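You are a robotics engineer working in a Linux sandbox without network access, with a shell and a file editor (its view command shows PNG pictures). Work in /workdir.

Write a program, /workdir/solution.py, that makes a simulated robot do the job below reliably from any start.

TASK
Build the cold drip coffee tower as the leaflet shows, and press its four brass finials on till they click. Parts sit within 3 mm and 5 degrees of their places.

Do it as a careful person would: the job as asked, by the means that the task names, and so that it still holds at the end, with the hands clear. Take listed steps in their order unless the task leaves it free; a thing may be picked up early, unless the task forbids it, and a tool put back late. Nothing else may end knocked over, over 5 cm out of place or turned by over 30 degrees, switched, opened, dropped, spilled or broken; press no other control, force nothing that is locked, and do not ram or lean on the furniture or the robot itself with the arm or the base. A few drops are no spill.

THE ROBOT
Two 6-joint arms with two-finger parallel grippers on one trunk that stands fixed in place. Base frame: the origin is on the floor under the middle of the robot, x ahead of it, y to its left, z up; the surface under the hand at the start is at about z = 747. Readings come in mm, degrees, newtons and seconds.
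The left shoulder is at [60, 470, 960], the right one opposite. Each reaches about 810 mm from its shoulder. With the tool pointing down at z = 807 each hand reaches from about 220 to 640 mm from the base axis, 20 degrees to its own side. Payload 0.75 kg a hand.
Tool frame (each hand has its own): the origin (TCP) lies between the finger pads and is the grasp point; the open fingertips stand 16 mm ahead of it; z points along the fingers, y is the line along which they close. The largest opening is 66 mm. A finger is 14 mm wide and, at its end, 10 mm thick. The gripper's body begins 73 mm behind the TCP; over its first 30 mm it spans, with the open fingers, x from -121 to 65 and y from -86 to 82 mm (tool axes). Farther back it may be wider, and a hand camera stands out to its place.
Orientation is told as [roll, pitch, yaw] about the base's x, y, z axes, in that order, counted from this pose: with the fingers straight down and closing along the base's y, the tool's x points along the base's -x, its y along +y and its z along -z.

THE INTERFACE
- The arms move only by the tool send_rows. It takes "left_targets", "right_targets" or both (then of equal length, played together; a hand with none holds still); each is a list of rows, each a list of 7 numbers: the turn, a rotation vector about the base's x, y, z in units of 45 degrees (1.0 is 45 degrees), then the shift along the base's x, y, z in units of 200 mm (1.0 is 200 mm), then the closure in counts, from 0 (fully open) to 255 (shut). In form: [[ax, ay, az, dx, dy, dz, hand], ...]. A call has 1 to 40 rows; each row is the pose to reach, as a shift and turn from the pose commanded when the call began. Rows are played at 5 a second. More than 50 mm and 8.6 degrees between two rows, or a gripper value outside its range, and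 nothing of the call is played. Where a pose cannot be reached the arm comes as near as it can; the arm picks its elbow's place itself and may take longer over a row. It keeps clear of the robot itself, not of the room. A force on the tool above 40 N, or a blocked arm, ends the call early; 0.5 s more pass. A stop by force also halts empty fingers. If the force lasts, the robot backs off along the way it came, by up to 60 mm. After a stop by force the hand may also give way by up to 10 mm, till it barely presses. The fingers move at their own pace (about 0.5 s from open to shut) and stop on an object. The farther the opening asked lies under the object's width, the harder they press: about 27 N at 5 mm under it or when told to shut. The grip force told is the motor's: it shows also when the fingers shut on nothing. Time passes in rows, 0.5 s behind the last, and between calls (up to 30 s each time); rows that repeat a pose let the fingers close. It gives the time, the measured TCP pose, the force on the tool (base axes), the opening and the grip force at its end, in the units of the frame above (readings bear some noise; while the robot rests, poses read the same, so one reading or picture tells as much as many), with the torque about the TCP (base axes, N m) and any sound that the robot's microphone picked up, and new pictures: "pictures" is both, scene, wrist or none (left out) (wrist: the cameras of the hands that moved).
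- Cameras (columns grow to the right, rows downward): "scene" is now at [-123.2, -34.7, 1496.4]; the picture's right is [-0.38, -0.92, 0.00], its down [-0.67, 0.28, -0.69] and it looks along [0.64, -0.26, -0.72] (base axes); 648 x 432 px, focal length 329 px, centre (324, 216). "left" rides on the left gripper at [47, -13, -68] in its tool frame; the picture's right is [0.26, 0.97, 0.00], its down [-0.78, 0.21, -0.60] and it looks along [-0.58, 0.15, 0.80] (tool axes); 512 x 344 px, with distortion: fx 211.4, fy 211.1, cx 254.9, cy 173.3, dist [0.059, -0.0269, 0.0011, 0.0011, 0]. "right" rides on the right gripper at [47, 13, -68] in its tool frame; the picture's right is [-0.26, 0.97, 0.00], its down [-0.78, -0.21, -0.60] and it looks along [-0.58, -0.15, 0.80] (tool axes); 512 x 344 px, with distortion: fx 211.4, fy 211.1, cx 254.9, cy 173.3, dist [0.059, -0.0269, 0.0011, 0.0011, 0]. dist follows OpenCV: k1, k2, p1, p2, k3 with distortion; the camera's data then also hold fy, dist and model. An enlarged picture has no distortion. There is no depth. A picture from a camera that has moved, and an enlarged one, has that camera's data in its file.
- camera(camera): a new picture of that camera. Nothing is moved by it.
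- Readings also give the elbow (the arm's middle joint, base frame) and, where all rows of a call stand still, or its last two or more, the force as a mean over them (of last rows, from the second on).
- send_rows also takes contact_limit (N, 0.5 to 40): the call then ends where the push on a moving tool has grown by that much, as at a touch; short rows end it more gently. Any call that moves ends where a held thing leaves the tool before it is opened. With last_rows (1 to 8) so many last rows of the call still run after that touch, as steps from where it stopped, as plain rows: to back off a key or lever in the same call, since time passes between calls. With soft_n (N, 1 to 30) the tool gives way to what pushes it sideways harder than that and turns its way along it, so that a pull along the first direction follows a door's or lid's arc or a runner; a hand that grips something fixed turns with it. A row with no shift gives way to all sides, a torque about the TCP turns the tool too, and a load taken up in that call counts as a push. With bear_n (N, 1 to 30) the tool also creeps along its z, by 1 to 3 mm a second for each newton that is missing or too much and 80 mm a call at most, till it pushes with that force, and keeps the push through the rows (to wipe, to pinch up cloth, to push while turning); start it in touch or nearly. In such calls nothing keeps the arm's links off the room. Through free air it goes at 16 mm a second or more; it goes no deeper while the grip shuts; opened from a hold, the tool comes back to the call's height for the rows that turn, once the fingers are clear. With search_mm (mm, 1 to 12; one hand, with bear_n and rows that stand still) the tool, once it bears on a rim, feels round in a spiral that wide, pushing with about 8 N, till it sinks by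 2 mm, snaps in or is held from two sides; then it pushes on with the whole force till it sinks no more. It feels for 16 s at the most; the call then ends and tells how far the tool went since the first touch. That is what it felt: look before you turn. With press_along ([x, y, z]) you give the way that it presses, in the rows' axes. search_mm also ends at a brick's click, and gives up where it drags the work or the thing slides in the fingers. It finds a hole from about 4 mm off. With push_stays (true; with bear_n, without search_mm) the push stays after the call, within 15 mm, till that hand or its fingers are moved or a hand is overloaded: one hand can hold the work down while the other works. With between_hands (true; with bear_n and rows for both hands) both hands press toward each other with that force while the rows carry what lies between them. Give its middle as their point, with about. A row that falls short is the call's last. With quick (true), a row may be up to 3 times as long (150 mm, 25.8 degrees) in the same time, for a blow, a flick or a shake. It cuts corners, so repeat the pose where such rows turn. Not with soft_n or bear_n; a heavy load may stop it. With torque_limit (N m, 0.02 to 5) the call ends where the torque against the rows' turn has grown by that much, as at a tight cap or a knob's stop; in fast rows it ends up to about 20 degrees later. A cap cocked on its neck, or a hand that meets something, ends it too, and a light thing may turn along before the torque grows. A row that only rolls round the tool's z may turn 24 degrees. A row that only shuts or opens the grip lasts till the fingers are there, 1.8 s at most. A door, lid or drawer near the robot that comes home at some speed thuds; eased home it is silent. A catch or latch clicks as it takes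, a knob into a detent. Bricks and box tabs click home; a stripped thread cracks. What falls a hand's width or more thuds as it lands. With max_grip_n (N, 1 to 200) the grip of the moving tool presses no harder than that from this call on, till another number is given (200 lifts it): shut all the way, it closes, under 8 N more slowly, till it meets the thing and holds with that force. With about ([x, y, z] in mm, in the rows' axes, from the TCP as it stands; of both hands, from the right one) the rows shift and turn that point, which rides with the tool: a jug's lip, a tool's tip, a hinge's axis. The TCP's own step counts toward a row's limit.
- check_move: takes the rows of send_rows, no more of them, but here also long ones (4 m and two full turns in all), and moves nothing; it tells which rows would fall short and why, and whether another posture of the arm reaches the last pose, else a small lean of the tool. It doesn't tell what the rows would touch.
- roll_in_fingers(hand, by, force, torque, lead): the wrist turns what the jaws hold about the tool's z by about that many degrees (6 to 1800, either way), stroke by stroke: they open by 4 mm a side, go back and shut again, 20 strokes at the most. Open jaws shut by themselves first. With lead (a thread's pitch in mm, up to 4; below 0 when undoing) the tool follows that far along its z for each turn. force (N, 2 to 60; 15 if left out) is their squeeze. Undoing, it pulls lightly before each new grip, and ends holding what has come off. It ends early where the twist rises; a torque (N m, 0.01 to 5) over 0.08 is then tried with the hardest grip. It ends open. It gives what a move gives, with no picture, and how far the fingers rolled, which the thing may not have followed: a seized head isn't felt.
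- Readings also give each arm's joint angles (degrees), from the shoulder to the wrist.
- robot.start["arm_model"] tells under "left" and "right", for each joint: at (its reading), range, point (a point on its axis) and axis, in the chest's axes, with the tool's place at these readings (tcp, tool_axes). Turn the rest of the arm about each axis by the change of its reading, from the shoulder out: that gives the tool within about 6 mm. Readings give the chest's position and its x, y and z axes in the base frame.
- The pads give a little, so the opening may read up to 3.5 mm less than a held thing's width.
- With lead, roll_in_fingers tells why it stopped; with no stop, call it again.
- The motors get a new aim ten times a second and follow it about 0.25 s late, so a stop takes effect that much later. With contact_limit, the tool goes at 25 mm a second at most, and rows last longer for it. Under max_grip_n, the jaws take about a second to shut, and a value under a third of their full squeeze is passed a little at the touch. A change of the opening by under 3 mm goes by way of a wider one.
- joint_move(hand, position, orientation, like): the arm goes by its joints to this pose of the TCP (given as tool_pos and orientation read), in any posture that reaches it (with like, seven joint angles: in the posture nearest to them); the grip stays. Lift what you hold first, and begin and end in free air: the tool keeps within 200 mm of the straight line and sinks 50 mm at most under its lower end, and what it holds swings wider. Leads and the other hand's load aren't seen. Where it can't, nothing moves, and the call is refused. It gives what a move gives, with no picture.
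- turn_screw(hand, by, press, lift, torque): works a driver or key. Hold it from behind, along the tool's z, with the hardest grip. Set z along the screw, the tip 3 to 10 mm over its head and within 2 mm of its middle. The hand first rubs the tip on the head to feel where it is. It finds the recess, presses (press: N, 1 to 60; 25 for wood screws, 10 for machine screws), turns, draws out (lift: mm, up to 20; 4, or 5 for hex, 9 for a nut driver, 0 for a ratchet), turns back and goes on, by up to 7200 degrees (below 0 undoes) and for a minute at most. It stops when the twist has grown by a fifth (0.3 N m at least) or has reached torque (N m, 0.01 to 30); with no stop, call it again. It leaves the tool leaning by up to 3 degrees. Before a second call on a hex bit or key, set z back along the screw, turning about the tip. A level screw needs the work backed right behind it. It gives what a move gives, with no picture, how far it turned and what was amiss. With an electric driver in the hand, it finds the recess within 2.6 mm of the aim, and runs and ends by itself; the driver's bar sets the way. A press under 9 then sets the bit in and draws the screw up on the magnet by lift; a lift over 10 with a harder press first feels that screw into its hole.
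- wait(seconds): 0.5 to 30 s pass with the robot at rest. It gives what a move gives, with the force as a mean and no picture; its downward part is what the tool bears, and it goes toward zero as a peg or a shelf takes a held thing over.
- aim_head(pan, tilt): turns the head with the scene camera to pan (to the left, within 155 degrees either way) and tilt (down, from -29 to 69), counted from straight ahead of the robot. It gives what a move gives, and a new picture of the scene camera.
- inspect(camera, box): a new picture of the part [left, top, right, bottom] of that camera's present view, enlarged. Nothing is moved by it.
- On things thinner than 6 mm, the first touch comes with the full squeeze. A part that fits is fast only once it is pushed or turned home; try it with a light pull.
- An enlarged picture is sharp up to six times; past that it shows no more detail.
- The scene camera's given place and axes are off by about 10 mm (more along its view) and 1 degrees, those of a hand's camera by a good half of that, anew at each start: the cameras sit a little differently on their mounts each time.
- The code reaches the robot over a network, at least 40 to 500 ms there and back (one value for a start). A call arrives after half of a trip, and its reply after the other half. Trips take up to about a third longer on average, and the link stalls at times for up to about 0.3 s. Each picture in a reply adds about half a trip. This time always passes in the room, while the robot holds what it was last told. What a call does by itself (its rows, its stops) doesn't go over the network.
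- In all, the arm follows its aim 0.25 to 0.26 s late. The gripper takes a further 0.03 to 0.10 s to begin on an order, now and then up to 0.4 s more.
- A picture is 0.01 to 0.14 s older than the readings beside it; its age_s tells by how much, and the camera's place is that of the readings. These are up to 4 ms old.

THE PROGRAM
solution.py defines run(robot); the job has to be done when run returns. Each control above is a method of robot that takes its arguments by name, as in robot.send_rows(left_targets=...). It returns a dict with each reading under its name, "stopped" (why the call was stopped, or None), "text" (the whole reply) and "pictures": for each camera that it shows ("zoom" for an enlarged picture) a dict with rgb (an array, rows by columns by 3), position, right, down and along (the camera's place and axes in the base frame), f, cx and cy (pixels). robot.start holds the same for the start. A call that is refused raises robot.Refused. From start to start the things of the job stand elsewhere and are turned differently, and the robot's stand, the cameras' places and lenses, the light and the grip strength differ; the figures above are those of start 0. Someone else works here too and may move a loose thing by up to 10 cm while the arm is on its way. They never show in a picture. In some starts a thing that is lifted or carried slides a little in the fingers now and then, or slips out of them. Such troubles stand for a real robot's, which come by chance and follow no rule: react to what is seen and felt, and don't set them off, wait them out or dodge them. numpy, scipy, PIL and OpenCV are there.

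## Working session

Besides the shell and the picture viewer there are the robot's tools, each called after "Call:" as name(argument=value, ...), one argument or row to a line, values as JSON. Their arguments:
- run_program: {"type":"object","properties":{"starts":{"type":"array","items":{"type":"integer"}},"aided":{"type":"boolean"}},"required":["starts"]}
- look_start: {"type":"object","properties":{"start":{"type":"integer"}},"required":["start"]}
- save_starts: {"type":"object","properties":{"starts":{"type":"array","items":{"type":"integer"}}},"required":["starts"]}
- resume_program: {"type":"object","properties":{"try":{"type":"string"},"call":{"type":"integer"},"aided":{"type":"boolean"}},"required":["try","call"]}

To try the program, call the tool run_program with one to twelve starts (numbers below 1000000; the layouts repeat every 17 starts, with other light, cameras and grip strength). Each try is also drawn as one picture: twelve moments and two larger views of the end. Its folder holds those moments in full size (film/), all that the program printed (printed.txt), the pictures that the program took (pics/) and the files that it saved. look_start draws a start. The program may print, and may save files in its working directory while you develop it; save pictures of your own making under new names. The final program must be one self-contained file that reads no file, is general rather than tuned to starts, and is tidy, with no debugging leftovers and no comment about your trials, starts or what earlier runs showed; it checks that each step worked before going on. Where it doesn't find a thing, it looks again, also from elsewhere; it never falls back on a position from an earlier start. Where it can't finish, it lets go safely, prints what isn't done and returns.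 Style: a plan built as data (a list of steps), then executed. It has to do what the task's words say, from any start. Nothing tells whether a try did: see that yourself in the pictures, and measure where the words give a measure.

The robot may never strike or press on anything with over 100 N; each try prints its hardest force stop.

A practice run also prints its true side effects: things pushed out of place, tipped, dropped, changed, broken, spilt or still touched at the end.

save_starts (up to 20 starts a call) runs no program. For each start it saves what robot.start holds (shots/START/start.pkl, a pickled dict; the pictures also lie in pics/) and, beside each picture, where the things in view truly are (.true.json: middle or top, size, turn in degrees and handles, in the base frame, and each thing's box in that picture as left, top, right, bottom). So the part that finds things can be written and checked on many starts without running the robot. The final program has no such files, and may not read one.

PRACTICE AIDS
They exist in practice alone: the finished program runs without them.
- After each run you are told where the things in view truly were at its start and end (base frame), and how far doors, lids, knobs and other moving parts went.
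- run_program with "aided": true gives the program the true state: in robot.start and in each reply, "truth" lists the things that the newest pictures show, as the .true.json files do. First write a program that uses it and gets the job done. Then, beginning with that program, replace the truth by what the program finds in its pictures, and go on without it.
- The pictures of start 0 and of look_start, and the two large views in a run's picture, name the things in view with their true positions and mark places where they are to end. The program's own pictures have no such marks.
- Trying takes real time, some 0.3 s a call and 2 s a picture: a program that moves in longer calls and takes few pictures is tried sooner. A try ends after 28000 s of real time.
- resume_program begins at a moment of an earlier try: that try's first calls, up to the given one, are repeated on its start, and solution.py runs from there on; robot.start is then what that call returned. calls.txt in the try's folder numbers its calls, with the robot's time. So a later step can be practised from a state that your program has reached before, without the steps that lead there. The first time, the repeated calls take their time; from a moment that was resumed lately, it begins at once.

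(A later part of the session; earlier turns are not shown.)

```bash
cd /workdir; cat src/10_maths.py src/20_shapes.py src/30_view.py src/35_arm.py
```

```text
"""Builds the cold drip coffee tower with two soft arms, guided by the head and hand cameras.

Lengths are in mm and angles in degrees. Poses are 4 x 4 matrices.
"""
import contextlib
import copy
import functools
import itertools
import re
from collections import namedtuple

import cv2
import numpy as np
from scipy.spatial import ConvexHull
from scipy.spatial.distance import cdist
from scipy.spatial.transform import Rotation

TABLE = 747.0
HANDS = ("left", "right")
X, Y, Z = np.eye(3)
RANDOM = np.random.default_rng(0)


# ---------------------------------------------------------------- poses

def rotation(vector):
    return cv2.Rodrigues(np.radians(np.asarray(vector, float)))[0]


def turn_of(matrix):
    return np.degrees(Rotation.from_matrix(matrix[:3, :3]).as_rotvec())


def pose(position=(0, 0, 0), turn=(0, 0, 0)):
    """The pose at a position, turned by a rotation vector or a matrix."""
    result = np.eye(4)
    result[:3, :3] = turn if np.ndim(turn) == 2 else rotation(turn)
    result[:3, 3] = position
    return result


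def inverse(frame):
    return pose(-frame[:3, 3] @ frame[:3, :3], frame[:3, :3].T)


def carry(frame, points):
    return np.asarray(points, float) @ frame[:3, :3].T + frame[:3, 3]


def shifted(frame, shift):
    return pose(frame[:3, 3] + shift, frame[:3, :3])


def difference(goal, frame):
    """Shift and rotation vector, in outer axes, that take a frame to a goal."""
    return np.r_[goal[:3, 3] - frame[:3, 3], turn_of(goal[:3, :3] @ frame[:3, :3].T)]


def moved(frame, step):
    return pose(frame[:3, 3] + step[:3], rotation(step[3:]) @ frame[:3, :3])


def dot(first, second):
    return np.einsum("...i,...i", first, second)


def length(vectors):
    return np.sqrt(dot(vectors, vectors))


def unit(vectors):
    return vectors / np.maximum(length(vectors), 1e-9)[..., None]


def bearing(vector):
    return np.degrees(np.arctan2(vector[1], vector[0]))


def lean_of(frame):
    return np.degrees(np.arccos(np.clip(frame[2, 2], -1, 1)))


def grid(*axes):
    return np.stack(np.meshgrid(*axes, indexing="ij"), -1).reshape(-1, len(axes))


# ---------------------------------------------------------------- shapes

# The colour of each material, facing up and facing sideways, counted from the table's colour:
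# brightness, red over green and green over blue, all logarithmic.
COLOURS = {
    "unknown": [(0.1, 0.12, -0.03), (0.1, 0.12, -0.03)],
    "table": [(0.0, 0.0, 0.0), (0.0, 0.0, 0.0)],
    "walnut": [(-0.08, 0.41, 0.07), (-0.75, 0.36, 0.12)],
    "beech": [(0.10, 0.38, 0.23), (-0.26, 0.43, 0.33)],
    "pine": [(0.45, 0.25, 0.13), (0.0, 0.25, 0.14)],
    "brass": [(0.19, 0.34, 0.58), (-0.40, 0.41, 0.65)],
    "glass": [(0.30, 0.06, -0.05), (0.32, 0.05, -0.06)],
    "band": [(-0.45, -0.33, 0.19), (-0.47, -0.33, 0.19)],
    "blue": [(0.10, -0.05, -0.17), (0.15, -0.05, -0.16)],
    "white": [(0.66, 0.16, -0.04), (0.30, 0.15, -0.03)],
    "red": [(-0.15, 0.82, -0.04), (-0.75, 0.90, 0.07)],
    "black": [(-0.75, 0.15, -0.06), (-0.90, 0.15, -0.06)],
}
MATERIALS = list(COLOURS)
PALETTE = np.array(list(COLOURS.values()))


class Turned:
    """A solid of revolution, from its outline as (radius, height) points with the solid on the left."""

    def __init__(self, material, *outline, at=(0, 0)):
        self.material = MATERIALS.index(material)
        self.at = np.array([*at, 0.0])
        self.outline = np.array(outline, float)
        self.r, self.z = self.outline[:-1].T
        self.dr, dz = np.diff(self.outline, axis=0).T
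        self.dz = np.where(dz == 0, 0.01, dz)
        self.facing = -self.dr / np.hypot(self.dr, self.dz)
        self.radius, self.top = self.outline.max(0)
        self.bottom = self.outline[:, 1].min()
        self.corners = self.at + grid((-self.radius, self.radius), (-self.radius, self.radius), (self.bottom, self.top))

    def hit(self, eye, rays):
        """How far each ray goes to the surface, and how much the surface faces up there."""
        eye = eye - self.at
        slope = self.dr / self.dz
        radius = self.r + slope * (eye[2] - self.z)
        growth = slope * rays[:, 2:]
        a = (rays[:, :2] ** 2).sum(1)[:, None] - growth ** 2
        b = (rays[:, :2] @ eye[:2])[:, None] - radius * growth
        square = b * b - a * (eye[:2] @ eye[:2] - radius ** 2)
        root = np.sqrt(np.maximum(square, 0))
        reach = (np.stack([-root, root]) - b) / np.where(a == 0, 1e-9, a)
        share = (eye[2] + reach * rays[:, 2:] - self.z) / self.dz
        reach = np.where((square > 0) & (share >= 0) & (share <= 1) & (reach > 0), reach, np.inf).min(0)
        return reach.min(1), self.facing[reach.argmin(1)]

    def distance(self, points):
        """Roughly how far points are outside the solid, taken as a stack of cylinders."""
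        radius, height = length(points[:, :2] - self.at[:2])[:, None], points[:, 2:]
        aside, beyond = radius - self.r - np.maximum(self.dr, 0), np.maximum(self.z - height, height - self.z - self.dz)
        return np.where(self.dz > 0.1, np.maximum(aside, beyond), np.inf).min(1)

    def edges(self, eye, step):
        """Points and directions along the rims, and along the outline as seen from the eye."""
        eye = eye - self.at
        facing = np.arctan2(eye[1], eye[0])
        for radius, height in self.outline[self.outline[:, 0] > 0]:
            angle = facing + np.linspace(0, 2 * np.pi, int(np.clip(6.3 * radius / step, 8, 48)), endpoint=False)
            out = np.stack([np.cos(angle), np.sin(angle), 0 * angle], 1)
            yield self.at + radius * out + height * Z, np.cross(Z, out)
        for r, z, dr, dz in zip(self.r, self.z, self.dr, self.dz):
            cosine = (r + dr / dz * (eye[2] - z)) / (length(eye[:2]) + 1e-9)
            if abs(cosine) < 1 and dz > 0.4 * step:
                for angle in facing + np.arccos(cosine) * np.array([1, -1]):
                    out = np.array([np.cos(angle), np.sin(angle), 0])
                    yield line(self.at + r * out + z * Z, self.at + (r + dr) * out + (z + dz) * Z, step)


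class Hull:
    """A convex solid, from its corners; round holes (x, y, radius) may pass through it along z."""

    def __init__(self, material, corners, holes=(), lines=()):
        self.material = MATERIALS.index(material)
        self.corners = np.array(corners, float)
        self.planes = np.unique(ConvexHull(self.corners).equations.round(6), axis=0)
        self.holes = holes
        self.lines = np.array(lines, float)

    def hit(self, eye, rays):
        rate = rays @ self.planes[:, :3].T
        reach = -(self.planes[:, :3] @ eye + self.planes[:, 3]) / np.where(rate == 0, 1e-9, rate)
        entries = np.where(rate < 0, reach, -np.inf)
        entry = np.maximum(entries.max(1), 0)
        solid = (entry > 0) & (entry < np.where(rate >= 0, reach, np.inf).min(1))
        for x, y, radius in self.holes:
            solid &= length(eye[:2] + entry[:, None] * rays[:, :2] - (x, y)) > radius
        return np.where(solid, entry, np.inf), self.planes[entries.argmax(1), 2]

    def distance(self, points):
        gaps = (points @ self.planes[:, :3].T + self.planes[:, 3]).max(1)
        for x, y, radius in self.holes:
            gaps = np.maximum(gaps, radius - length(points[:, :2] - (x, y)))
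        return gaps

    def edges(self, eye, step):
        return [line(start, end, step) for start, end in self.lines]


def line(start, end, step):
    count = int(np.clip(length(end - start) / step, 1, 20))
    share = (np.arange(count) + 0.7) / (count + 0.4)
    return start + share[:, None] * (end - start), np.tile(unit(end - start), (count, 1))


def block(material, xs, ys, zs, holes=(), plain=False):
    corners = grid(xs, ys, zs)
    lines = [(a, b) for a, b in itertools.combinations(corners, 2) if (a != b).sum() == 1 and not plain]
    return Hull(material, corners, holes, lines)


def board(material, half, bottom, top, bevel, holes=()):
    """A square board with a bevel round its top."""
    rings = [np.array([(x, y, z) for x, y in ((r, r), (-r, r), (-r, -r), (r, -r))])
             for r, z in ((half, bottom), (half, top - bevel), (half - bevel, top))]
    lines = [pair for ring in rings[:2] for pair in zip(ring, np.roll(ring, 1, 0))] + list(zip(*rings[:2]))
    return Hull(material, np.vstack(rings), holes, lines)


@functools.lru_cache(maxsize=64)
def fingers(opening):
    """Both fingers in the tool's frame; their sharpest edges are drawn."""
    solids = []
    for side in (-1, 1):
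        tip_1, tip_2, tip_3, tip_4, low_1, low_2, bend_1, bend_2, *rear = (np.array([
            (8.6, 0.1, 16), (-1.4, 0.1, 16), (8.6, 1.2, 16), (-1.4, 1.2, 16), (-23, 6, -45), (-23, 20, -45),
            (16.8, 4.1, -25), (16.8, 19.5, -25), (24.5, 6.3, -43.5), (24.5, 22, -43.5), (-25, 8, -73), (-25, 22, -73),
            (15, 10, -73), (15, 22, -73)]) + Y * opening / 2) * (1, side, 1)
        solids += [Hull("black", [tip_1, tip_2, tip_3, tip_4, low_1, low_2, bend_1, bend_2],
                        lines=[(tip_1, tip_2), (tip_2, low_1), (tip_3, bend_2), (tip_1, bend_1)]),
                   Hull("black", [low_1, low_2, bend_1, bend_2, *rear])]
    return solids


def housing(hand):
    """The gripper behind its fingers: the rail, the wrist, the camera in use and the bracket opposite."""
    aside = -13 if hand == "left" else 13
    return [block("black", *sides, plain=True) for sides in (
        ((-20, 20), (-86, 86), (-100, -73)), ((-35, 35), (-45, 45), (-215, -100)),
        ((30, 65), (aside - 12, aside + 12), (-95, -73)), ((-121, -20), (-25, 25), (-125, -73)))]


def pin(bottom, top, at=(0, 0)):
    return Turned("brass", (3.6, bottom), (3.6, top - 0.8), (2.9, top), (0, top), at=at)


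def pillar(height, top):
    return [Turned("beech", (0, 0), (8.5, 0), (8.5, height - 8), (9.5, height - 8), (9.5, height), (0, height)),
            pin(height, top)]


PINS = [(48, 48), (-48, 48), (-48, -48), (48, -48)]
BASE_TOP, LONG, SHORT, PLATE = 20.3, 106.0, 66.0, 10.0
SHAPES = {
    "base": [board("walnut", 75, 4, BASE_TOP, 2), block("black", (-73, 73), (-73, 73), (0, 4), plain=True),
             Turned("brass", (35, BASE_TOP), (35, 24.3), (31.3, 24.3), (31.3, BASE_TOP)),
             *[pin(BASE_TOP, 36.2, at) for at in PINS]],
    "plate": [block("walnut", (-63, 63), (-63, 63), (0, PLATE), [(0, 0, 22.7)] + [(*at, 4.8) for at in PINS]),
              Turned("walnut", (22.7, PLATE), (22.7, 0)),
              *[Turned("black", (4.8, PLATE), (4.8, 0), at=at) for at in PINS]],
    "long pillar": pillar(LONG, 132),
    "short pillar": pillar(SHORT, 85),
    "carafe": [Turned("glass", (0, 0), (29, 0), (29, 33)), Turned("band", (29.2, 33), (29.2, 42.3)),
               Turned("glass", (29, 42.3), (29, 48), (22, 56), (22, 65), (0, 65))],
    "chamber": [Turned("glass", (0, 0), (5, 0), (5, 12), (22, 18.8), (22, 74)),
                Turned("brass", (22, 44.5), (28, 44.5), (28, 55.9), (22, 55.9))],
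    "filter": [Turned("white", (0, 0), (18, 0), (18, 4.7), (2.4, 4.7), (2.4, 33.3), (6.3, 33.3), (6.3, 47), (0, 47))],
    "jar": [Turned("blue", (21.6, 32), (29, 32), (29, 92), (0, 92)),
            Turned("brass", (0, 0), (2.6, 0), (4.6, 20), (21.6, 20), (21.6, 32))],
    "lid": [Turned("walnut", (0, 0), (25, 0), (25, 7), (29, 7), (29, 13), (11, 13), (11, 26), (5, 26)),
            Turned("black", (5, 26), (3.5, 24), (3.5, 0))],
    "needle": [Turned("brass", (0, 0), (2.5, 0), (2.5, 94.5)),
               Turned("red", (0, 94.5), (8.5, 94.5), (8.5, 107.6), (0, 107.6))],
    "finial": [Turned("brass", (0, 0), (8.7, 0), (8.7, 10), (8.1, 14), (6.5, 17.3), (3.8, 19.9), (0, 20.9))],
    "rack": [block("pine", (-100, 100), (-45, 45), (0, 10))],
    "stand": [block("pine", (-131, 38), (-36, 36), (0, 60), [(-92, 0, 23), (0, 0, 23)]),
              *[Turned("beech", (23, 60), (23, 0), at=(x, 0)) for x in (-92, 0)],
              block("pine", (38, 80), (-18, 18), (0, 39), [(62, 0, 3)])],
    "rails": [block("pine", (low, low + 10), (-155, 155), (0, 14), plain=True) for low in (-40, 30)],
    "leaflet": [Hull("white", [(x, y, z) for x in (-212, 212) for y, z in ((0, 0), (135, 265), (150, 0))],
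                     lines=[((-212, 0, 0), (212, 0, 0)), *[((x, 0, 0), (x, 90, 177)) for x in (-212, 212)]])],
}

# The parts that are laid out on a holder, each with its place there.
LAID_OUT = {
    "rails": [("plate", (0, -80, 14)), ("plate", (0, 80, 14))],
    "rack": [(kind, (x, y, 10)) for kind, y in (("long pillar", 26), ("short pillar", -26))
             for x in (-75, -25, 25, 75)],
    "stand": [("jar", (0, 0, 26)), ("needle", (62, 0, 5))],
}


# ---------------------------------------------------------------- pictures

Outline = namedtuple("Outline", "points pixels normals contrast")
Placed = namedtuple("Placed", "solids pose")
Sight = namedtuple("Sight", "view frame scene")
CONTRAST_WEIGHTS = np.array([0.5, 1.0, 1.0])
NEAREST_SHOWN = 8


def log_colours(rgb):
    logs = np.log(rgb + np.float32(12))
    return np.stack([logs.mean(-1), logs[..., 0] - logs[..., 1], logs[..., 1] - logs[..., 2]], -1)


def sample(image, pixels):
    flat = pixels.reshape(len(pixels), -1, 2).astype(np.float32)
    values = cv2.remap(image, flat, None, cv2.INTER_LINEAR, borderMode=cv2.BORDER_REPLICATE)
    return values.reshape(pixels.shape[:-1] + image.shape[2:])


def cast(scene, eye, rays):
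    """Distance, owner and expected colour of what each ray meets first."""
    depth = np.where(rays[:, 2] < 0, (TABLE - eye[2]) / np.minimum(rays[:, 2], -1e-6), 1e6)
    ground = eye + depth[:, None] * rays
    on_table = (abs(ground[:, 0] - 520) < 270) & (abs(ground[:, 1]) < 700)
    material, facing, owner = on_table.astype(int), np.ones(len(rays)), np.full(len(rays), -1)
    for number, (solids, frame) in enumerate(scene):
        local_eye, local_rays = carry(inverse(frame), eye), rays @ frame[:3, :3]
        for solid in solids:
            middle = solid.corners.mean(0)
            towards = middle - local_eye
            near = towards @ towards - (local_rays @ towards) ** 2 < length(solid.corners - middle).max() ** 2
            if near.any():
                reach, up = solid.hit(local_eye, local_rays[near])
                first = (reach < depth[near]) & (reach > NEAREST_SHOWN)
                which = np.flatnonzero(near)[first]
                depth[which] = reach[first]
                facing[which] = up[first] * frame[2, 2] + 0.7 * np.sqrt(abs(1 - up[first] ** 2)) * length(frame[2, :2])
                material[which], owner[which] = solid.material, number
    facing = np.maximum(facing, 0)[:, None]
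    return depth, owner, PALETTE[material, 0] * facing + PALETTE[material, 1] * (1 - facing)


class View:
    """A picture with its lens, and the pose (right, down, along) that the robot gave for it."""

    def __init__(self, camera, picture):
        self.camera = camera
        self.given = pose(picture["position"], Rotation.from_matrix(
            np.transpose([picture["right"], picture["down"], picture["along"]])).as_matrix())
        self.focal = np.array([picture["f"], picture.get("fy", picture["f"])])
        self.centre = np.array([picture["cx"], picture["cy"]]) - 0.5
        self.distortion = picture.get("dist")
        self.rgb = cv2.GaussianBlur(picture["rgb"].astype(np.float32), (0, 0), 0.6)
        self.size = np.array(self.rgb.shape[1::-1])
        self.blurred = {}

    def project(self, frame, points):
        return self.pixels(*carry(inverse(frame), points).T)

    def pixels(self, right, down, ahead):
        """Where points show that are given in the camera's own axes."""
        x, y = (values / np.maximum(ahead, 1e-3) for values in (right, down))
        if self.distortion is not None:
            k1, k2, p1, p2 = self.distortion[:4]
            square = np.minimum(x * x + y * y, 2.6)
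            scale = 1 + k1 * square + k2 * square ** 2 + 2 * (p1 * np.clip(y, -2, 2) + p2 * np.clip(x, -2, 2))
            x, y = x * scale + p2 * square, y * scale + p1 * square
        return np.stack([x * self.focal[0] + self.centre[0], y * self.focal[1] + self.centre[1]], -1)

    def shows(self, pixels, margin=3):
        inside = (pixels > margin) & (pixels < self.size - 1 - margin)
        return inside[..., 0] & inside[..., 1]

    def colours(self, blur):
        if blur not in self.blurred:
            self.blurred[blur] = cv2.GaussianBlur(log_colours(self.rgb), (0, 0), blur)
        return self.blurred[blur]

    def outlines(self, frame, scene, numbers, spacing=5.0):
        """For some things of a scene: the edges that should show, with the change of colour across each."""
        eye, parts = frame[:3, 3], []
        for number in numbers:
            solids, place = scene[number]
            step = spacing * length(place[:3, 3] - eye) / self.focal[0]
            for solid in solids:
                for points, directions in solid.edges(carry(inverse(place), eye), step):
                    parts.append((carry(place, points), directions @ place[:3, :3].T, np.full(len(points), number)))
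        if not parts:
            return {}
        points, directions, owners = map(np.concatenate, zip(*parts))
        pixels = self.project(frame, points)
        inside = self.shows(pixels) & ((points - eye) @ frame[:3, 2] > 15)
        points, directions, owners, pixels = points[inside], directions[inside], owners[inside], pixels[inside]
        distance, rays = length(points - eye), unit(points - eye)
        across = unit(np.cross(rays, directions)) * 1.2 / self.focal[0]
        normals = unit(self.project(frame, points + 0.01 * directions) - pixels)[:, ::-1] * (1, -1)
        aside = self.project(frame, eye + 100 * (rays + across)) - pixels
        normals *= np.sign((normals * aside).sum(1))[:, None]
        depth, owner, colour = (values.reshape(2, len(points), *values.shape[1:]) for values in
                                cast(scene, eye, unit(np.vstack([rays - across, rays + across]))))
        pixel = distance / self.focal[0]
        slack = np.where(owner == owners, 1.5 + 3 * pixel + np.sqrt(40 * pixel) * (owner[0] != owner[1]), 1 + 3 * pixel)
        contrast = colour[1] - colour[0]
        good = ((depth > distance - slack).all(0) & (owner == owners).any(0)
                & (length(contrast * CONTRAST_WEIGHTS) > 0.1))
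        found = {number: good & (owners == number) for number in numbers}
        return {number: Outline(points[mine], pixels[mine], normals[mine], contrast[mine])
                for number, mine in found.items() if mine.sum() >= 5}

    def agreement(self, outline, pixels, blur):
        """From 0 to 1: how well the picture shows an outline at each of several placings (pixels) of it."""
        colours, aside = self.colours(blur), outline.normals * 1.5 * blur
        change = (sample(colours, pixels + aside) - sample(colours, pixels - aside)) * CONTRAST_WEIGHTS
        return (likeness(change, outline.contrast * CONTRAST_WEIGHTS) * self.shows(pixels, 0)).mean(-1)

    def edge_offsets(self, outline, reach):
        """How far along its normal each edge of an outline truly lies, and how sure that is."""
        steps = np.arange(-reach - 2, reach + 2.1, 0.5)
        across = outline.pixels[:, None] + outline.normals[:, None] * steps[:, None]
        along = (outline.normals[:, ::-1] * (1, -1))[:, None]
        profile = sum(sample(self.rgb, across + k * along) for k in (-1, 0, 1)) / 3
        slope = length(profile[:, 4:-2] - profile[:, 2:-4])
        colours = log_colours(profile)
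        change = (colours[:, 7:-1] - colours[:, 1:-7]) * CONTRAST_WEIGHTS
        peak = (slope[:, 1:-1] >= slope[:, 2:]) & (slope[:, 1:-1] > slope[:, :-2])
        merit = peak * np.maximum(likeness(change, (outline.contrast * CONTRAST_WEIGHTS)[:, None]), 0)
        steps = steps[4:-4]
        rows, best = np.arange(len(merit)), (merit * np.exp(-(steps / reach) ** 2)).argmax(1)
        before, at, after = (slope[rows, best + k] for k in range(3))
        fraction = np.clip((before - after) / np.minimum(before - 2 * at + after, -1e-6), -1, 1)
        return steps[best] + 0.25 * fraction, merit[rows, best]


def likeness(change, expected):
    """Near 1 where a change of colour points the expected way and is at least half as large."""
    along = dot(change, expected) / length(expected)
    return np.clip(along / (0.5 * length(expected)), -0.3, 1) * np.abs(along) / (length(change) + 1e-6)


# ---------------------------------------------------------------- the arms' geometry

SHOULDERS = {"left": np.array([60.0, 470, 960]), "right": np.array([60.0, -470, 960])}
JOINT_AXES = np.array([Z, Y, Y, X, Y, X])
LINKS = np.array([(0, 0, 0), (59.55, 0, 300), (200, 0, 0), (100, 0, 0), (70, 0, 0), (129.7, 0, 0)])
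JOINT_RANGE = np.array([(-167, 167), (-97, 69.5), (21, 171), (-75, 75), (-97, 118), (-170, 170)])
TOOL_DOWN = np.diag([-1.0, 1, -1])
FLANGE = rotation(-90 * Y) @ TOOL_DOWN
UPPER_ARM, FOREARM, WRIST_TO_TOOL = length(LINKS[1]), 300.0, 199.7
ELBOW_OFFSET = np.degrees(np.arctan2(LINKS[1, 0], LINKS[1, 2]))


def linkage(hand, joints):
    """The tool's pose, and each joint's place and axis."""
    turn, place, places, axes = np.eye(3), SHOULDERS[hand], [], []
    for axis, angle, link in zip(JOINT_AXES, joints - (0, 0, 90, 0, 0, 0), LINKS):
        turn = turn @ rotation(axis * angle)
        places.append(place)
        axes.append(turn @ axis)
        place = place + turn @ link
    return pose(place, turn @ FLANGE), np.array(places), np.array(axes)


def jacobian(hand, joints):
    """The tool's shift and turn for each degree of each joint."""
    tool, places, axes = linkage(hand, joints)
    return np.hstack([np.radians(np.cross(axes, tool[:3, 3] - places)), axes]).T


def joints_for(hand, tool):
    """The elbow-up joint angles for a pose of the tool, or None if it is out of reach."""
    wrist = carry(tool, -WRIST_TO_TOOL * Z) - SHOULDERS[hand]
    span = length(wrist)
    if not 100 < span < UPPER_ARM + FOREARM:
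        return None
    lift = np.degrees(np.arccos((UPPER_ARM ** 2 + span ** 2 - FOREARM ** 2) / (2 * UPPER_ARM * span)))
    bend = np.degrees(np.arccos((UPPER_ARM ** 2 + FOREARM ** 2 - span ** 2) / (2 * UPPER_ARM * FOREARM)))
    waist, elbow = bearing(wrist), 180 - bend + ELBOW_OFFSET
    shoulder = 90 - bearing((length(wrist[:2]), wrist[2])) - lift - ELBOW_OFFSET
    rest = (rotation(waist * Z) @ rotation((shoulder + elbow - 90) * Y)).T @ tool[:3, :3] @ FLANGE.T
    side = 1 if rest[2, 0] < 0 else -1
    return np.array([waist, shoulder, elbow, bearing(side * np.array([-rest[2, 0], rest[1, 0]])),
                     side * np.degrees(np.arccos(np.clip(rest[0, 0], -1, 1))),
                     bearing(side * np.array([rest[0, 2], rest[0, 1]]))])


def inward(hand, point):
    """The level direction from a point toward the shoulder of an arm."""
    return unit((SHOULDERS[hand] - point) * (1, 1, 0))


def attitude(heading, tilt):
    """The tool leaning out from straight down toward a heading, with its fingers closing level."""
    return rotation(heading * Z) @ rotation(-tilt * Y) @ TOOL_DOWN
```

```bash
cd /workdir; cat src/40_belief.py src/45_find.py src/50_hand.py
```

```text
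# ---------------------------------------------------------------- what is believed about the world

class Belief:
    """One joint Gaussian over the small corrections of all cameras, arms and things."""

    def __init__(self):
        self.mean, self.covariance = np.zeros(0), np.zeros((0, 0))

    def add(self, spread):
        own = len(self.mean) + np.arange(len(spread))
        self.mean, self.covariance = np.pad(self.mean, (0, len(own))), np.pad(self.covariance, (0, len(own)))
        self.loosen(own, spread)
        return own

    def loosen(self, own, spread):
        self.covariance[own, own] += np.square(spread)

    def fade(self, own, share, spread):
        """Keeps only a share of what is known about some corrections, whose natural spread is given."""
        self.mean[own] *= share
        self.covariance[own] *= share
        self.covariance[:, own] *= share
        self.loosen(own, np.sqrt(1 - share ** 2) * np.asarray(spread))

    def freeze(self, own):
        """Takes some corrections as exactly known."""
        rows = self.covariance[own]
        self.covariance -= rows.T @ np.linalg.solve(rows[:, own], rows)

    def slopes(self, body, other):
        """How the pose of a body, as seen from another and in its own axes, changes with the corrections."""
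        def relative(values):
            return inverse(other.pose(values)) @ body.pose(values)

        back, slopes = inverse(relative(self.mean)), np.zeros((6, len(self.mean)))
        for index in set(body.corrections) | set(other.corrections):
            values = self.mean.copy()
            values[index] += 1e-3
            change = back @ relative(values)
            slopes[:, index] = np.r_[change[:3, 3], np.degrees(change[[2, 0, 1], [1, 2, 0]])] / 1e-3
        return slopes

    def learn(self, slopes, spread, information, pull):
        gain = self.covariance @ slopes.T @ np.linalg.inv(np.eye(6) + information @ spread)
        self.mean = self.mean + gain @ pull
        self.covariance = self.covariance - gain @ information @ slopes @ self.covariance
        self.covariance = (self.covariance + self.covariance.T) / 2


class Body:
    """Something whose pose, counted from a parent (or the room), is known up to a small correction."""

    def __init__(self, belief, local, spread, parent=None):
        self.belief, self.local, self.parent = belief, local, parent
        self.own = belief.add(spread)

    @property
    def corrections(self):
        return [*self.own, *(self.parent.corrections if self.parent else ())]

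    def pose(self, values=None):
        values = self.belief.mean if values is None else values
        local = self.local @ pose(*values[self.own].reshape(2, 3))
        return self.parent.pose(values) @ local if self.parent else local

    def put(self, frame, spread, parent=None):
        """Forgets where it was; it is now at a pose, and rides with a parent."""
        self.belief.fade(self.own, 0, spread)
        self.local, self.parent = inverse(parent.pose()) @ frame if parent else frame, parent

    def loosen(self, frame, spread):
        """It may have shifted along and turned about the axes of a frame."""
        local = inverse(self.pose()) @ frame
        axes = local[:3, :3].T
        motions = np.block([[axes, 0 * axes], [np.radians(np.cross(local[:3, 3], axes)), axes]]).T * spread
        self.belief.covariance[np.ix_(self.own, self.own)] += motions @ motions.T

    def assume(self, frame, spread):
        """Takes it as known that it is at a pose, relative to its parent."""
        slopes, gap = np.eye(len(self.belief.mean))[self.own], inverse(self.pose()) @ frame
        information = np.diag(np.square(spread) ** -1.0)
        self.belief.learn(slopes, slopes @ self.belief.covariance @ slopes.T, information,
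                          information @ np.r_[gap[:3, 3], turn_of(gap)])


class Thing(Body):
    def __init__(self, belief, kind, local, spread, parent=None):
        super().__init__(belief, local, spread, parent)
        self.kind, self.solids = kind, SHAPES[kind]


def displaced(view, frame, place, points, offsets):
    """The pixels of a thing's points for each of some small shifts and turns in its own axes."""
    local, relative = carry(inverse(place), points), inverse(frame) @ place
    shifts, turns = [axis + 0 * local for axis in (X, Y, Z)], [np.radians(np.cross(axis, local)) for axis in (X, Y, Z)]
    motions, starts = np.array(shifts + turns), carry(relative, local).T
    return view.pixels(*(start + offsets @ (motions @ axis) for start, axis in zip(starts, relative[:3, :3])))


def pixel_slopes(view, frame, place, outline):
    return np.moveaxis(displaced(view, frame, place, outline.points, np.eye(6) / 100) - outline.pixels, 0, -1) * 100


def rough_match(view, frame, place, outline, spread):
    """The most likely offset of a thing, by drawing offsets within their spread from coarse to fine."""
    outline = Outline(*(values[::1 + len(values) // 70] for values in outline))
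    slopes, root = pixel_slopes(view, frame, place, outline), np.linalg.cholesky(spread)
    _, gains, axes = np.linalg.svd(slopes.reshape(-1, 6) @ root / np.sqrt(len(slopes)), full_matrices=False)
    if gains[0] < 0.8:
        return np.zeros(6)
    best, width = np.zeros((1, 6)), np.full(6, 1.5)
    for blur in [blur for blur in (8, 4, 2, 1) if blur == 1 or blur < gains[0] / 2]:
        for _ in range(2):
            count = int(np.clip(60 * np.prod(np.maximum(gains * width / blur, 1)), 150, 3000))
            draws = np.vstack([best, best[RANDOM.integers(len(best), size=count)]
                               + RANDOM.normal(size=(count, 6)) * width * (gains > 0.3 * blur)])
            pixels = displaced(view, frame, place, outline.points, draws @ axes @ root.T)
            merit = view.agreement(outline, pixels, blur) - 0.006 * (draws ** 2).sum(1)
            best, width = draws[np.argsort(-merit)[:12]], np.minimum(width, 1.3 * blur / gains)
    return root @ axes.T @ best[0]


def edge_gaps(view, frame, place, outline, reach):
    """For each edge of an outline: how it moves with the thing, how far off it is, and how sure and noisy that is."""
    slopes = np.einsum("nk,nki->ni", outline.normals, pixel_slopes(view, frame, place, outline))
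    noise = np.hypot(0.35, 0.12 * view.focal[0] / length(outline.points - frame[:3, 3]))
    return slopes, *view.edge_offsets(outline, reach), noise


def close_gaps(edges, offset, spread, reach):
    """Improves a thing's offset to suit most of its edges. Gives the quality, information, pull and new offset."""
    slopes, misfit, sureness, noise = edges
    gaps = misfit + slopes @ offset
    for tolerance in (reach, 0.5 * reach, 0.3 * reach):
        weights = sureness / (1 + (misfit / np.maximum(tolerance, noise)) ** 2) ** 2
        weights = weights / noise ** 2 * min(1.0, 40 / len(weights))
        information, pull = slopes.T @ (slopes * weights[:, None]), slopes.T @ (weights * gaps)
        offset = spread @ np.linalg.solve(np.eye(6) + information @ spread, pull)
        misfit = gaps - slopes @ offset
    return (sureness * np.exp(-0.5 * (misfit / (0.4 + noise)) ** 2)).mean(), information, pull, offset


def match(sight, number, spread, rough):
    """Fits one thing of a scene to a picture. Gives the quality, information and pull, or None if it is hidden."""
    view, frame, scene, offset = sight.view, sight.frame, list(sight.scene), np.zeros(6)
    solids, start = scene[number]
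    for reach in (None, 3.5, 2.0) if rough else (3.5, 2.0):
        place = start @ pose(*offset.reshape(2, 3))
        scene[number] = Placed(solids, place)
        outline = view.outlines(frame, scene, [number]).get(number)
        if outline is None or len(outline.points) < 8:
            return None
        if reach is None:
            offset = rough_match(view, frame, place, outline, spread)
        else:
            *result, offset = close_gaps(edge_gaps(view, frame, place, outline, reach), offset, spread, reach)
    return result


def find_mount(shots, given):
    """Where a camera sits on the tool, from views of the fingers; at each depth the best guess is fitted to all."""
    def outlines(place, spacing):
        return [(view, outline) for view, opening in shots
                for outline in view.outlines(given, [Placed(fingers(opening), place)], [0], spacing).values()]

    def fitted(offset):
        for reach in (6, 4, 3, 2, 2):
            place = pose(*offset.reshape(2, 3))
            edges = [edge_gaps(view, given, place, outline, reach) for view, outline in outlines(place, 5)]
            if not edges:
                return 0, given
            quality, _, _, offset = close_gaps(map(np.concatenate, zip(*edges)), offset, spread, reach)
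        return quality, inverse(pose(*offset.reshape(2, 3))) @ given

    spread, span, results = np.diag(np.square([10] * 3 + [0.7] * 3)), np.linspace(-15, 15, 21), []
    for depth in np.linspace(-24, 24, 13):
        offsets = np.pad(grid(span, span, [depth]) @ given[:3, :3].T, ((0, 0), (0, 3)))
        merits = sum(view.agreement(outline, displaced(view, given, pose(), outline.points, offsets), 3)
                     for view, outline in outlines(pose(), 10))
        results.append(fitted(offsets[merits.argmax()]))
    return max(results, key=lambda result: result[0])[1]

# ---------------------------------------------------------------- finding things

TABLE_HUE = np.array([-0.14, 0.10])
Find = namedtuple("Find", "merit pose shown", defaults=[1.0])


def set_at(place, group):
    return [Placed(solids, place @ local) for solids, local in group]


def corners_of(group):
    return np.vstack([carry(frame, solid.corners) for solids, frame in group for solid in solids])


def scan(sight, group, place, offsets, blur):
    """How well a picture shows a group of things at each offset from a place."""
    view, frame, scene = sight
    numbers = range(len(scene), len(scene) + len(group))
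    outlines = view.outlines(frame, scene + set_at(place, group), numbers, 3 + 2 * blur)
    if not outlines:
        return np.zeros(len(offsets))
    outline = Outline(*(np.concatenate(values) for values in zip(*outlines.values())))
    outline = Outline(*(values[::1 + int(len(values) * blur / 250)] for values in outline))
    local = (offsets.reshape(-1, 3) @ place[:3, :3]).reshape(-1, 6)
    return view.agreement(outline, displaced(view, frame, place, outline.points, local), blur)


def hue_fit(sight, group, place):
    """How well the colours inside a group's outline suit it, and the share of it that shows."""
    (view, frame, scene), corners, group = sight, corners_of(group), set_at(place, group)
    points = carry(place, RANDOM.uniform(corners.min(0), corners.max(0), (300, 3)))
    rays, pixels = unit(points - frame[:3, 3]), view.project(frame, points)
    _, owner, colour = cast(scene + group, frame[:3, 3], rays)
    shown = (owner >= len(scene)) & view.shows(pixels)
    if not shown.any():
        return 0.0, 0.0
    misfit = length(sample(view.colours(1), pixels[shown])[:, 1:] - TABLE_HUE - colour[shown, 1:])
    allowed = 0.06 + 0.25 * length(colour[shown, 1:])
    return np.exp(-0.5 * (misfit / allowed) ** 2).mean(), shown.sum() / (cast(group, frame[:3, 3], rays)[1] >= 0).sum()


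def coarseness(sight, group, point):
    """The size of a group, and the blur in pixels and the step in mm that suit a search for it near a point."""
    size, pixel = length(corners_of(group[:1])[:, :2]).max(), length(sight.frame[:3, 3] - point) / sight.view.focal[0]
    blur = int(np.clip(2 ** np.round(np.log2(size / pixel / 15)), 2, 4))
    return size, blur, 1.5 * blur * pixel


def polish(sight, group, place, turning):
    """Shifts a group, and turns it if that matters, till it suits a picture best."""
    size, blur, step = coarseness(sight, group, place[:3, 3])
    for level in (blur, blur / 2, blur / 4, 1):
        span = np.linspace(-1, 1, 7) * step * level / blur
        near = grid(span, span, [0], [0], [0], 1.5 * np.degrees(span / size) if turning else [0])
        merits = scan(sight, group, place, near, max(level, 1))
        place = moved(place, near[merits.argmax()])
    fit, shown = hue_fit(sight, group, place)
    return Find(merits.max() * np.sqrt(fit * min(1, 1.5 * shown)), place, shown)


def search(sight, group, area, yaws, level=TABLE, count=8):
    """The best places for a group on a level, within an area (x from, x to, y from, y to) and among some yaws."""
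    centre = np.array([np.mean(area[:2]), np.mean(area[2:]), level])
    size, blur, step = coarseness(sight, group, centre)
    widths = np.subtract(area[1::2], area[::2])
    counts = np.ceil(widths / length(sight.frame[:3, 3] - centre) * 7)
    cell, gap, finds = widths / counts, min(size, 40), []
    offsets = grid(*(np.arange(-width / 2, width / 2, step) for width in cell), *[[0]] * 4)
    for corner, yaw in itertools.product(grid(*map(np.arange, counts)), yaws):
        place = pose([*(area[::2] + (corner + 0.5) * cell), level], yaw * Z)
        merits = scan(sight._replace(scene=[]), group, place, offsets, blur)
        for _ in range(5):
            best = merits.argmax()
            finds.append(Find(merits[best], shifted(place, offsets[best, :3])))
            merits[length(offsets - offsets[best]) < gap] = -1
    return distinct([polish(sight, group, find.pose, len(yaws) > 1) for find in distinct(finds, gap)[:count]], gap)


def distinct(finds, gap):
    kept = []
    for find in sorted(finds, key=lambda find: -find.merit)[:200]:
        if all(length(find.pose[:3, 3] - other.pose[:3, 3]) > gap or find.pose[0, :2] @ other.pose[0, :2] < 0
               for other in kept):
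            kept.append(find)
    return kept


def stitched(overview, tiles, boxes):
    """One picture from four enlarged quarters, each brought to the brightness of the overview."""
    parts = [tile["rgb"] * np.float32(overview["rgb"][top:bottom, left:right].mean() / tile["rgb"].mean())
             for tile, (left, top, right, bottom) in zip(tiles, boxes)]
    return {**tiles[0], "rgb": np.vstack([np.hstack(parts[:2]), np.hstack(parts[2:])])}


# ---------------------------------------------------------------- moving a hand

ARM_SPREAD = [1.0, 0.4, 0.4, 2.8, 2.0, 3.0, 5.0, 4.0, 2.0]
WOBBLE = [0.35, 0.35, 0.35, 0.08, 0.08, 0.08]
STIFFNESS = np.radians([55.0, 110, 210, 10, 37, 10])
SAG = np.array([0, -1.2, -0.55, 0, -0.1, 0])
FRICTION = np.array([0.11, 1.0, 0.36, 0.12, 0.17, 0.12])
FINE_STRIDE, FULL_OPENING, PAD_X = 8.0, 66.0, 3.5


class Setback(Exception):
    """A step did not go as planned."""


SETBACKS = (Setback, LookupError, ValueError)  # the last two arise where a picture holds nothing to work with


class Hand:
    """An arm as the belief sees it (joint offsets, a shifted shoulder, a local wobble), and how to steer it."""

    def __init__(self, name, world):
        self.name, self.world, self.belief = name, world, world.belief
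        self.own = self.belief.add(ARM_SPREAD + WOBBLE)
        self.corrections = list(self.own)
        self.joints = None
        self.read(world.robot.start)
        self.command = linkage(name, self.joints)[0]
        self.closure, self.held, self.grip, self.housing = 0, None, None, housing(name)
        self.sag, self.friction, self.ways = SAG, FRICTION, np.zeros(6)

    def read(self, reply):
        joints = np.array(reply[self.name + "_joint angles"])[[0, 1, 3, 4, 5, 6]]
        joints = joints * ((-1, 1, 1, -1, 1, -1) if self.name == "left" else 1)
        turn = Rotation.from_euler("xyz", reply[self.name + "_orientation"], degrees=True).as_matrix() @ TOOL_DOWN
        gap = difference(pose(reply[self.name + "_tool_pos"], turn), linkage(self.name, joints)[0])
        slopes = jacobian(self.name, joints)
        joints = joints + np.linalg.solve(slopes.T @ slopes + 0.3 * np.eye(6), slopes.T @ gap)
        if self.joints is not None:
            self.belief.fade(self.own[9:], np.exp(-length(joints - self.joints) / 25), WOBBLE)
        self.joints, self.opening = joints, reply[self.name + "_grip_width"]
        self.force = np.array(reply[self.name + "_contact_force"])

    @property
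    def solids(self):
        return fingers(self.opening) + self.housing

    def pose(self, values=None, joints=None):
        values = (self.belief.mean if values is None else values)[self.own]
        tool = linkage(self.name, (self.joints if joints is None else joints) + values[:6])[0]
        return shifted(tool, values[6:9]) @ pose(values[9:12], values[12:])

    def joints_at(self, tool):
        """What the joints read when the tool truly has a pose; None if it can't have it."""
        values = self.belief.mean[self.own]
        joints = joints_for(self.name, shifted(tool @ inverse(pose(values[9:12], values[12:])), -values[6:9]))
        return None if joints is None else joints - values[:6]

    def load(self, joints):
        """The share of their usual sag and friction that the joints have in a posture."""
        reach = length((linkage(self.name, joints)[1][4] - SHOULDERS[self.name])[:2])
        return np.array([1, 0.1 + reach / 470, 1, 1, 1, 1])

    def aim(self, joints, ways=0):
        """The joint command that ends at some joints, for joints going backward (-1), nowhere (0) or forward (1)."""
        return joints + (self.sag + self.friction * ways) * self.load(joints)

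    def send(self, commands, stride=FINE_STRIDE, **options):
        """Plays joint commands in rows no longer than a stride; long rows scatter, so the last ones are held."""
        poses = [self.command]
        for command in commands:
            last, step = poses[-1], difference(linkage(self.name, command)[0], poses[-1])
            count = int(max(length(step[:3]) / stride, length(step[3:]) / 8)) + 1
            poses += [moved(last, step * (row + 1) / count) for row in range(count)]
        poses += poses[-1:] * 3
        for first in range(1, len(poses), 40):
            steps = [difference(goal, self.command) for goal in poses[first:first + 40]]
            reply = self.play(steps, **options)
            self.command = moved(self.command, steps[-1])
            if reply["stopped"]:
                self.command = linkage(self.name, self.aim(self.joints))[0]
                raise Setback(f"the {self.name} arm was stopped: {reply['stopped']}")
        return reply

    def play(self, steps, **options):
        rows = [[*(step[3:] / 45).tolist(), *(step[:3] / 200).tolist(), self.closure] for step in steps]
        return self.world.call("send_rows", **{self.name + "_targets": rows}, **options)

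    def follow(self, path, stride=FINE_STRIDE, free=True):
        """Goes through postures; in free air it learns the joints' sag and friction from where it ends."""
        path = self.cross_over(path, stride, free)
        leverage, anchor, commands = length(jacobian(self.name, path[-1]).T), self.joints, []
        self.ways = 0.5 * np.sign(self.ways)
        for joints in path:
            moving = abs(joints - anchor) * leverage > 0.25
            self.ways, anchor = np.where(moving, np.sign(joints - anchor), self.ways), np.where(moving, joints, anchor)
            commands.append(self.aim(joints, self.ways))
        self.send(commands, stride)
        if free:
            if length((self.pose(joints=path[-1]) - self.pose())[:3, 3] * (1, 1, 0.6)) > 20 or self.flipped():
                self.jump(self.joints)
                raise Setback(f"something is in the way of the {self.name} arm")
            telling = (abs(self.ways) == 1) & (not self.bears())
            miss = np.clip(path[-1] - self.joints, -0.6, 0.6) / self.load(path[-1]) * telling
            self.sag = np.clip(self.sag + 0.25 * miss, SAG - 1.2, SAG + 1.2)
            self.friction = np.clip(self.friction + 0.07 * miss * self.ways, 0.6 * FRICTION, 1.6 * FRICTION)

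    def cross_over(self, path, stride, free):
        """Rows can't be trusted through the wrist's straight position, so the joints lead there. Gives the rest."""
        pitches = np.array(path)[:, 4] * np.sign(self.joints[4])
        if pitches.min() > 0:
            return path
        crossing, bent = (pitches <= 0).argmax(), np.flatnonzero(abs(pitches) > 6)
        before, after = max(bent[bent < crossing], default=-1), min(bent[bent >= crossing], default=len(path) - 1)
        if before >= 0:
            self.follow(path[:before + 1], stride, free)
        self.jump(path[after])
        return self.cross_over(path[after + 1:], stride, free) if path[after + 1:] else path[-1:]

    def flipped(self):
        """Whether the forearm has rolled over, as it may when the wrist passes through its straight position."""
        return abs(self.joints[3]) > 100

    def bears(self):
        """Whether the tool rests on something, by more than the joints' friction can feign."""
        return self.force[2] > 18

    def reach(self, tool):
        joints = self.joints_at(tool)
        if joints is None:
            raise Setback(f"the {self.name} arm can't reach that far")
        return joints

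    def glide(self, goal, speed=35, free=True):
        """Takes the tool straight to a pose, at a speed in mm a second."""
        start = self.pose()
        step = difference(goal, start)
        count = int(max(length(step[:3]), 4 * length(step[3:])) / speed * 5) + 1
        path = [self.reach(moved(start, step * (row + 1) / count)) for row in range(count)]
        self.follow(path, max(FINE_STRIDE, speed / 4), free)

    def slopes_at(self, point):
        """The shift of a point that rides with the tool, and the tool's turn, for each degree of each joint."""
        slopes = jacobian(self.name, self.joints)
        slopes[:3] += np.cross(np.radians(slopes[3:].T), point - self.pose()[:3, 3]).T
        return slopes

    def settle(self, goal, point=(0, 0, 0), across=0.5, upward=2.0, tries=5, free=True):
        """Nudges the tool till a point that rides with it is where it would be with the tool at a goal.

        The wrist makes up for small reversals of the shoulder and elbow, which their friction would spoil.
        """
        for _ in range(tries):
            miss = carry(goal, point) - carry(self.pose(), point)
            if length(miss[:2]) < across and abs(miss[2]) < upward and length(difference(goal, self.pose())[3:]) < 1.2:
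                return
            if miss[2] < 0 and self.bears():
                return
            step, still = self.reach(goal) - self.joints, np.zeros(6, bool)
            slopes = self.slopes_at(carry(self.pose(), point)) / np.array([0.2, 0.2, upward, 0.8, 0.8, 0.8])[:, None]
            wanted = slopes @ step
            for _ in range(2):
                still |= (step * self.ways < 0) & (abs(step) < (0, 0.5, 0.6, 0, 0, 0))
                trial = np.linalg.lstsq(slopes * ~still, wanted, rcond=None)[0]
                step = trial if length(slopes @ trial - wanted) < 1 else step
            count = int(length(miss) / 5) + 1
            self.follow(list(self.joints + np.linspace(0, step, count + 1)[1:]), free=free)

    def press(self, force, point):
        """Bears straight down at a point that is in touch with something firm, by bending each joint as that needs."""
        drops = -self.slopes_at(point)[2]
        bends = np.degrees(drops) * force / 1000 / STIFFNESS
        self.send([self.aim(self.joints, np.sign(drops) * (abs(drops) > 0.5)) + bends])

    def relax(self):
        """Lets the arm stay where it is, pushing on nothing."""
        self.ways = 0.4 * np.sign(self.ways)
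        self.send([self.aim(self.joints, self.ways)])

    def open_to(self, opening):
        self.closure = int(np.clip(round(255 * (1 - opening / FULL_OPENING)), 0, 255))
        return self.play([np.zeros(6)] * 3)

    def close_on(self, width):
        """Closes slowly till the fingers meet a part of about that width, then squeezes."""
        openings = [*np.arange(self.opening - 4, width - 6, -4), 0, 0, 0]
        rows = [[0] * 6 + [int(255 * (1 - opening / FULL_OPENING))] for opening in openings]
        self.closure = 255
        self.world.call("send_rows", **{self.name + "_targets": rows})

    def take(self, part, grip):
        """From now on a part rides with the tool."""
        self.held, self.grip = part, grip
        part.put(part.pose(), [1.0, 1.0, 0.7, 1.0, 1.0, 1.0], self)

    def doubt_hold(self, share=1.0):
        """What is held may have slid and swung between the pads."""
        self.held.loosen(self.pose() @ pose((PAD_X, 0, 9)), share * np.array([2.0, 0.4, 2.0, 0.8, 2.5, 0.8]))

    def jump(self, joints):
        """Goes by the joints through free air, which also makes the commanded pose known exactly."""
        command = linkage(self.name, self.aim(joints))[0]
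        like = np.insert(joints * ((-1, 1, 1, -1, 1, -1) if self.name == "left" else 1), 2, 0)
        self.world.call("joint_move", hand=self.name, position=command[:3, 3].tolist(), like=like.tolist(),
                        orientation=Rotation.from_matrix(command[:3, :3] @ TOOL_DOWN).as_euler("xyz", True).tolist())
        self.command, self.ways = command, np.zeros(6)
```

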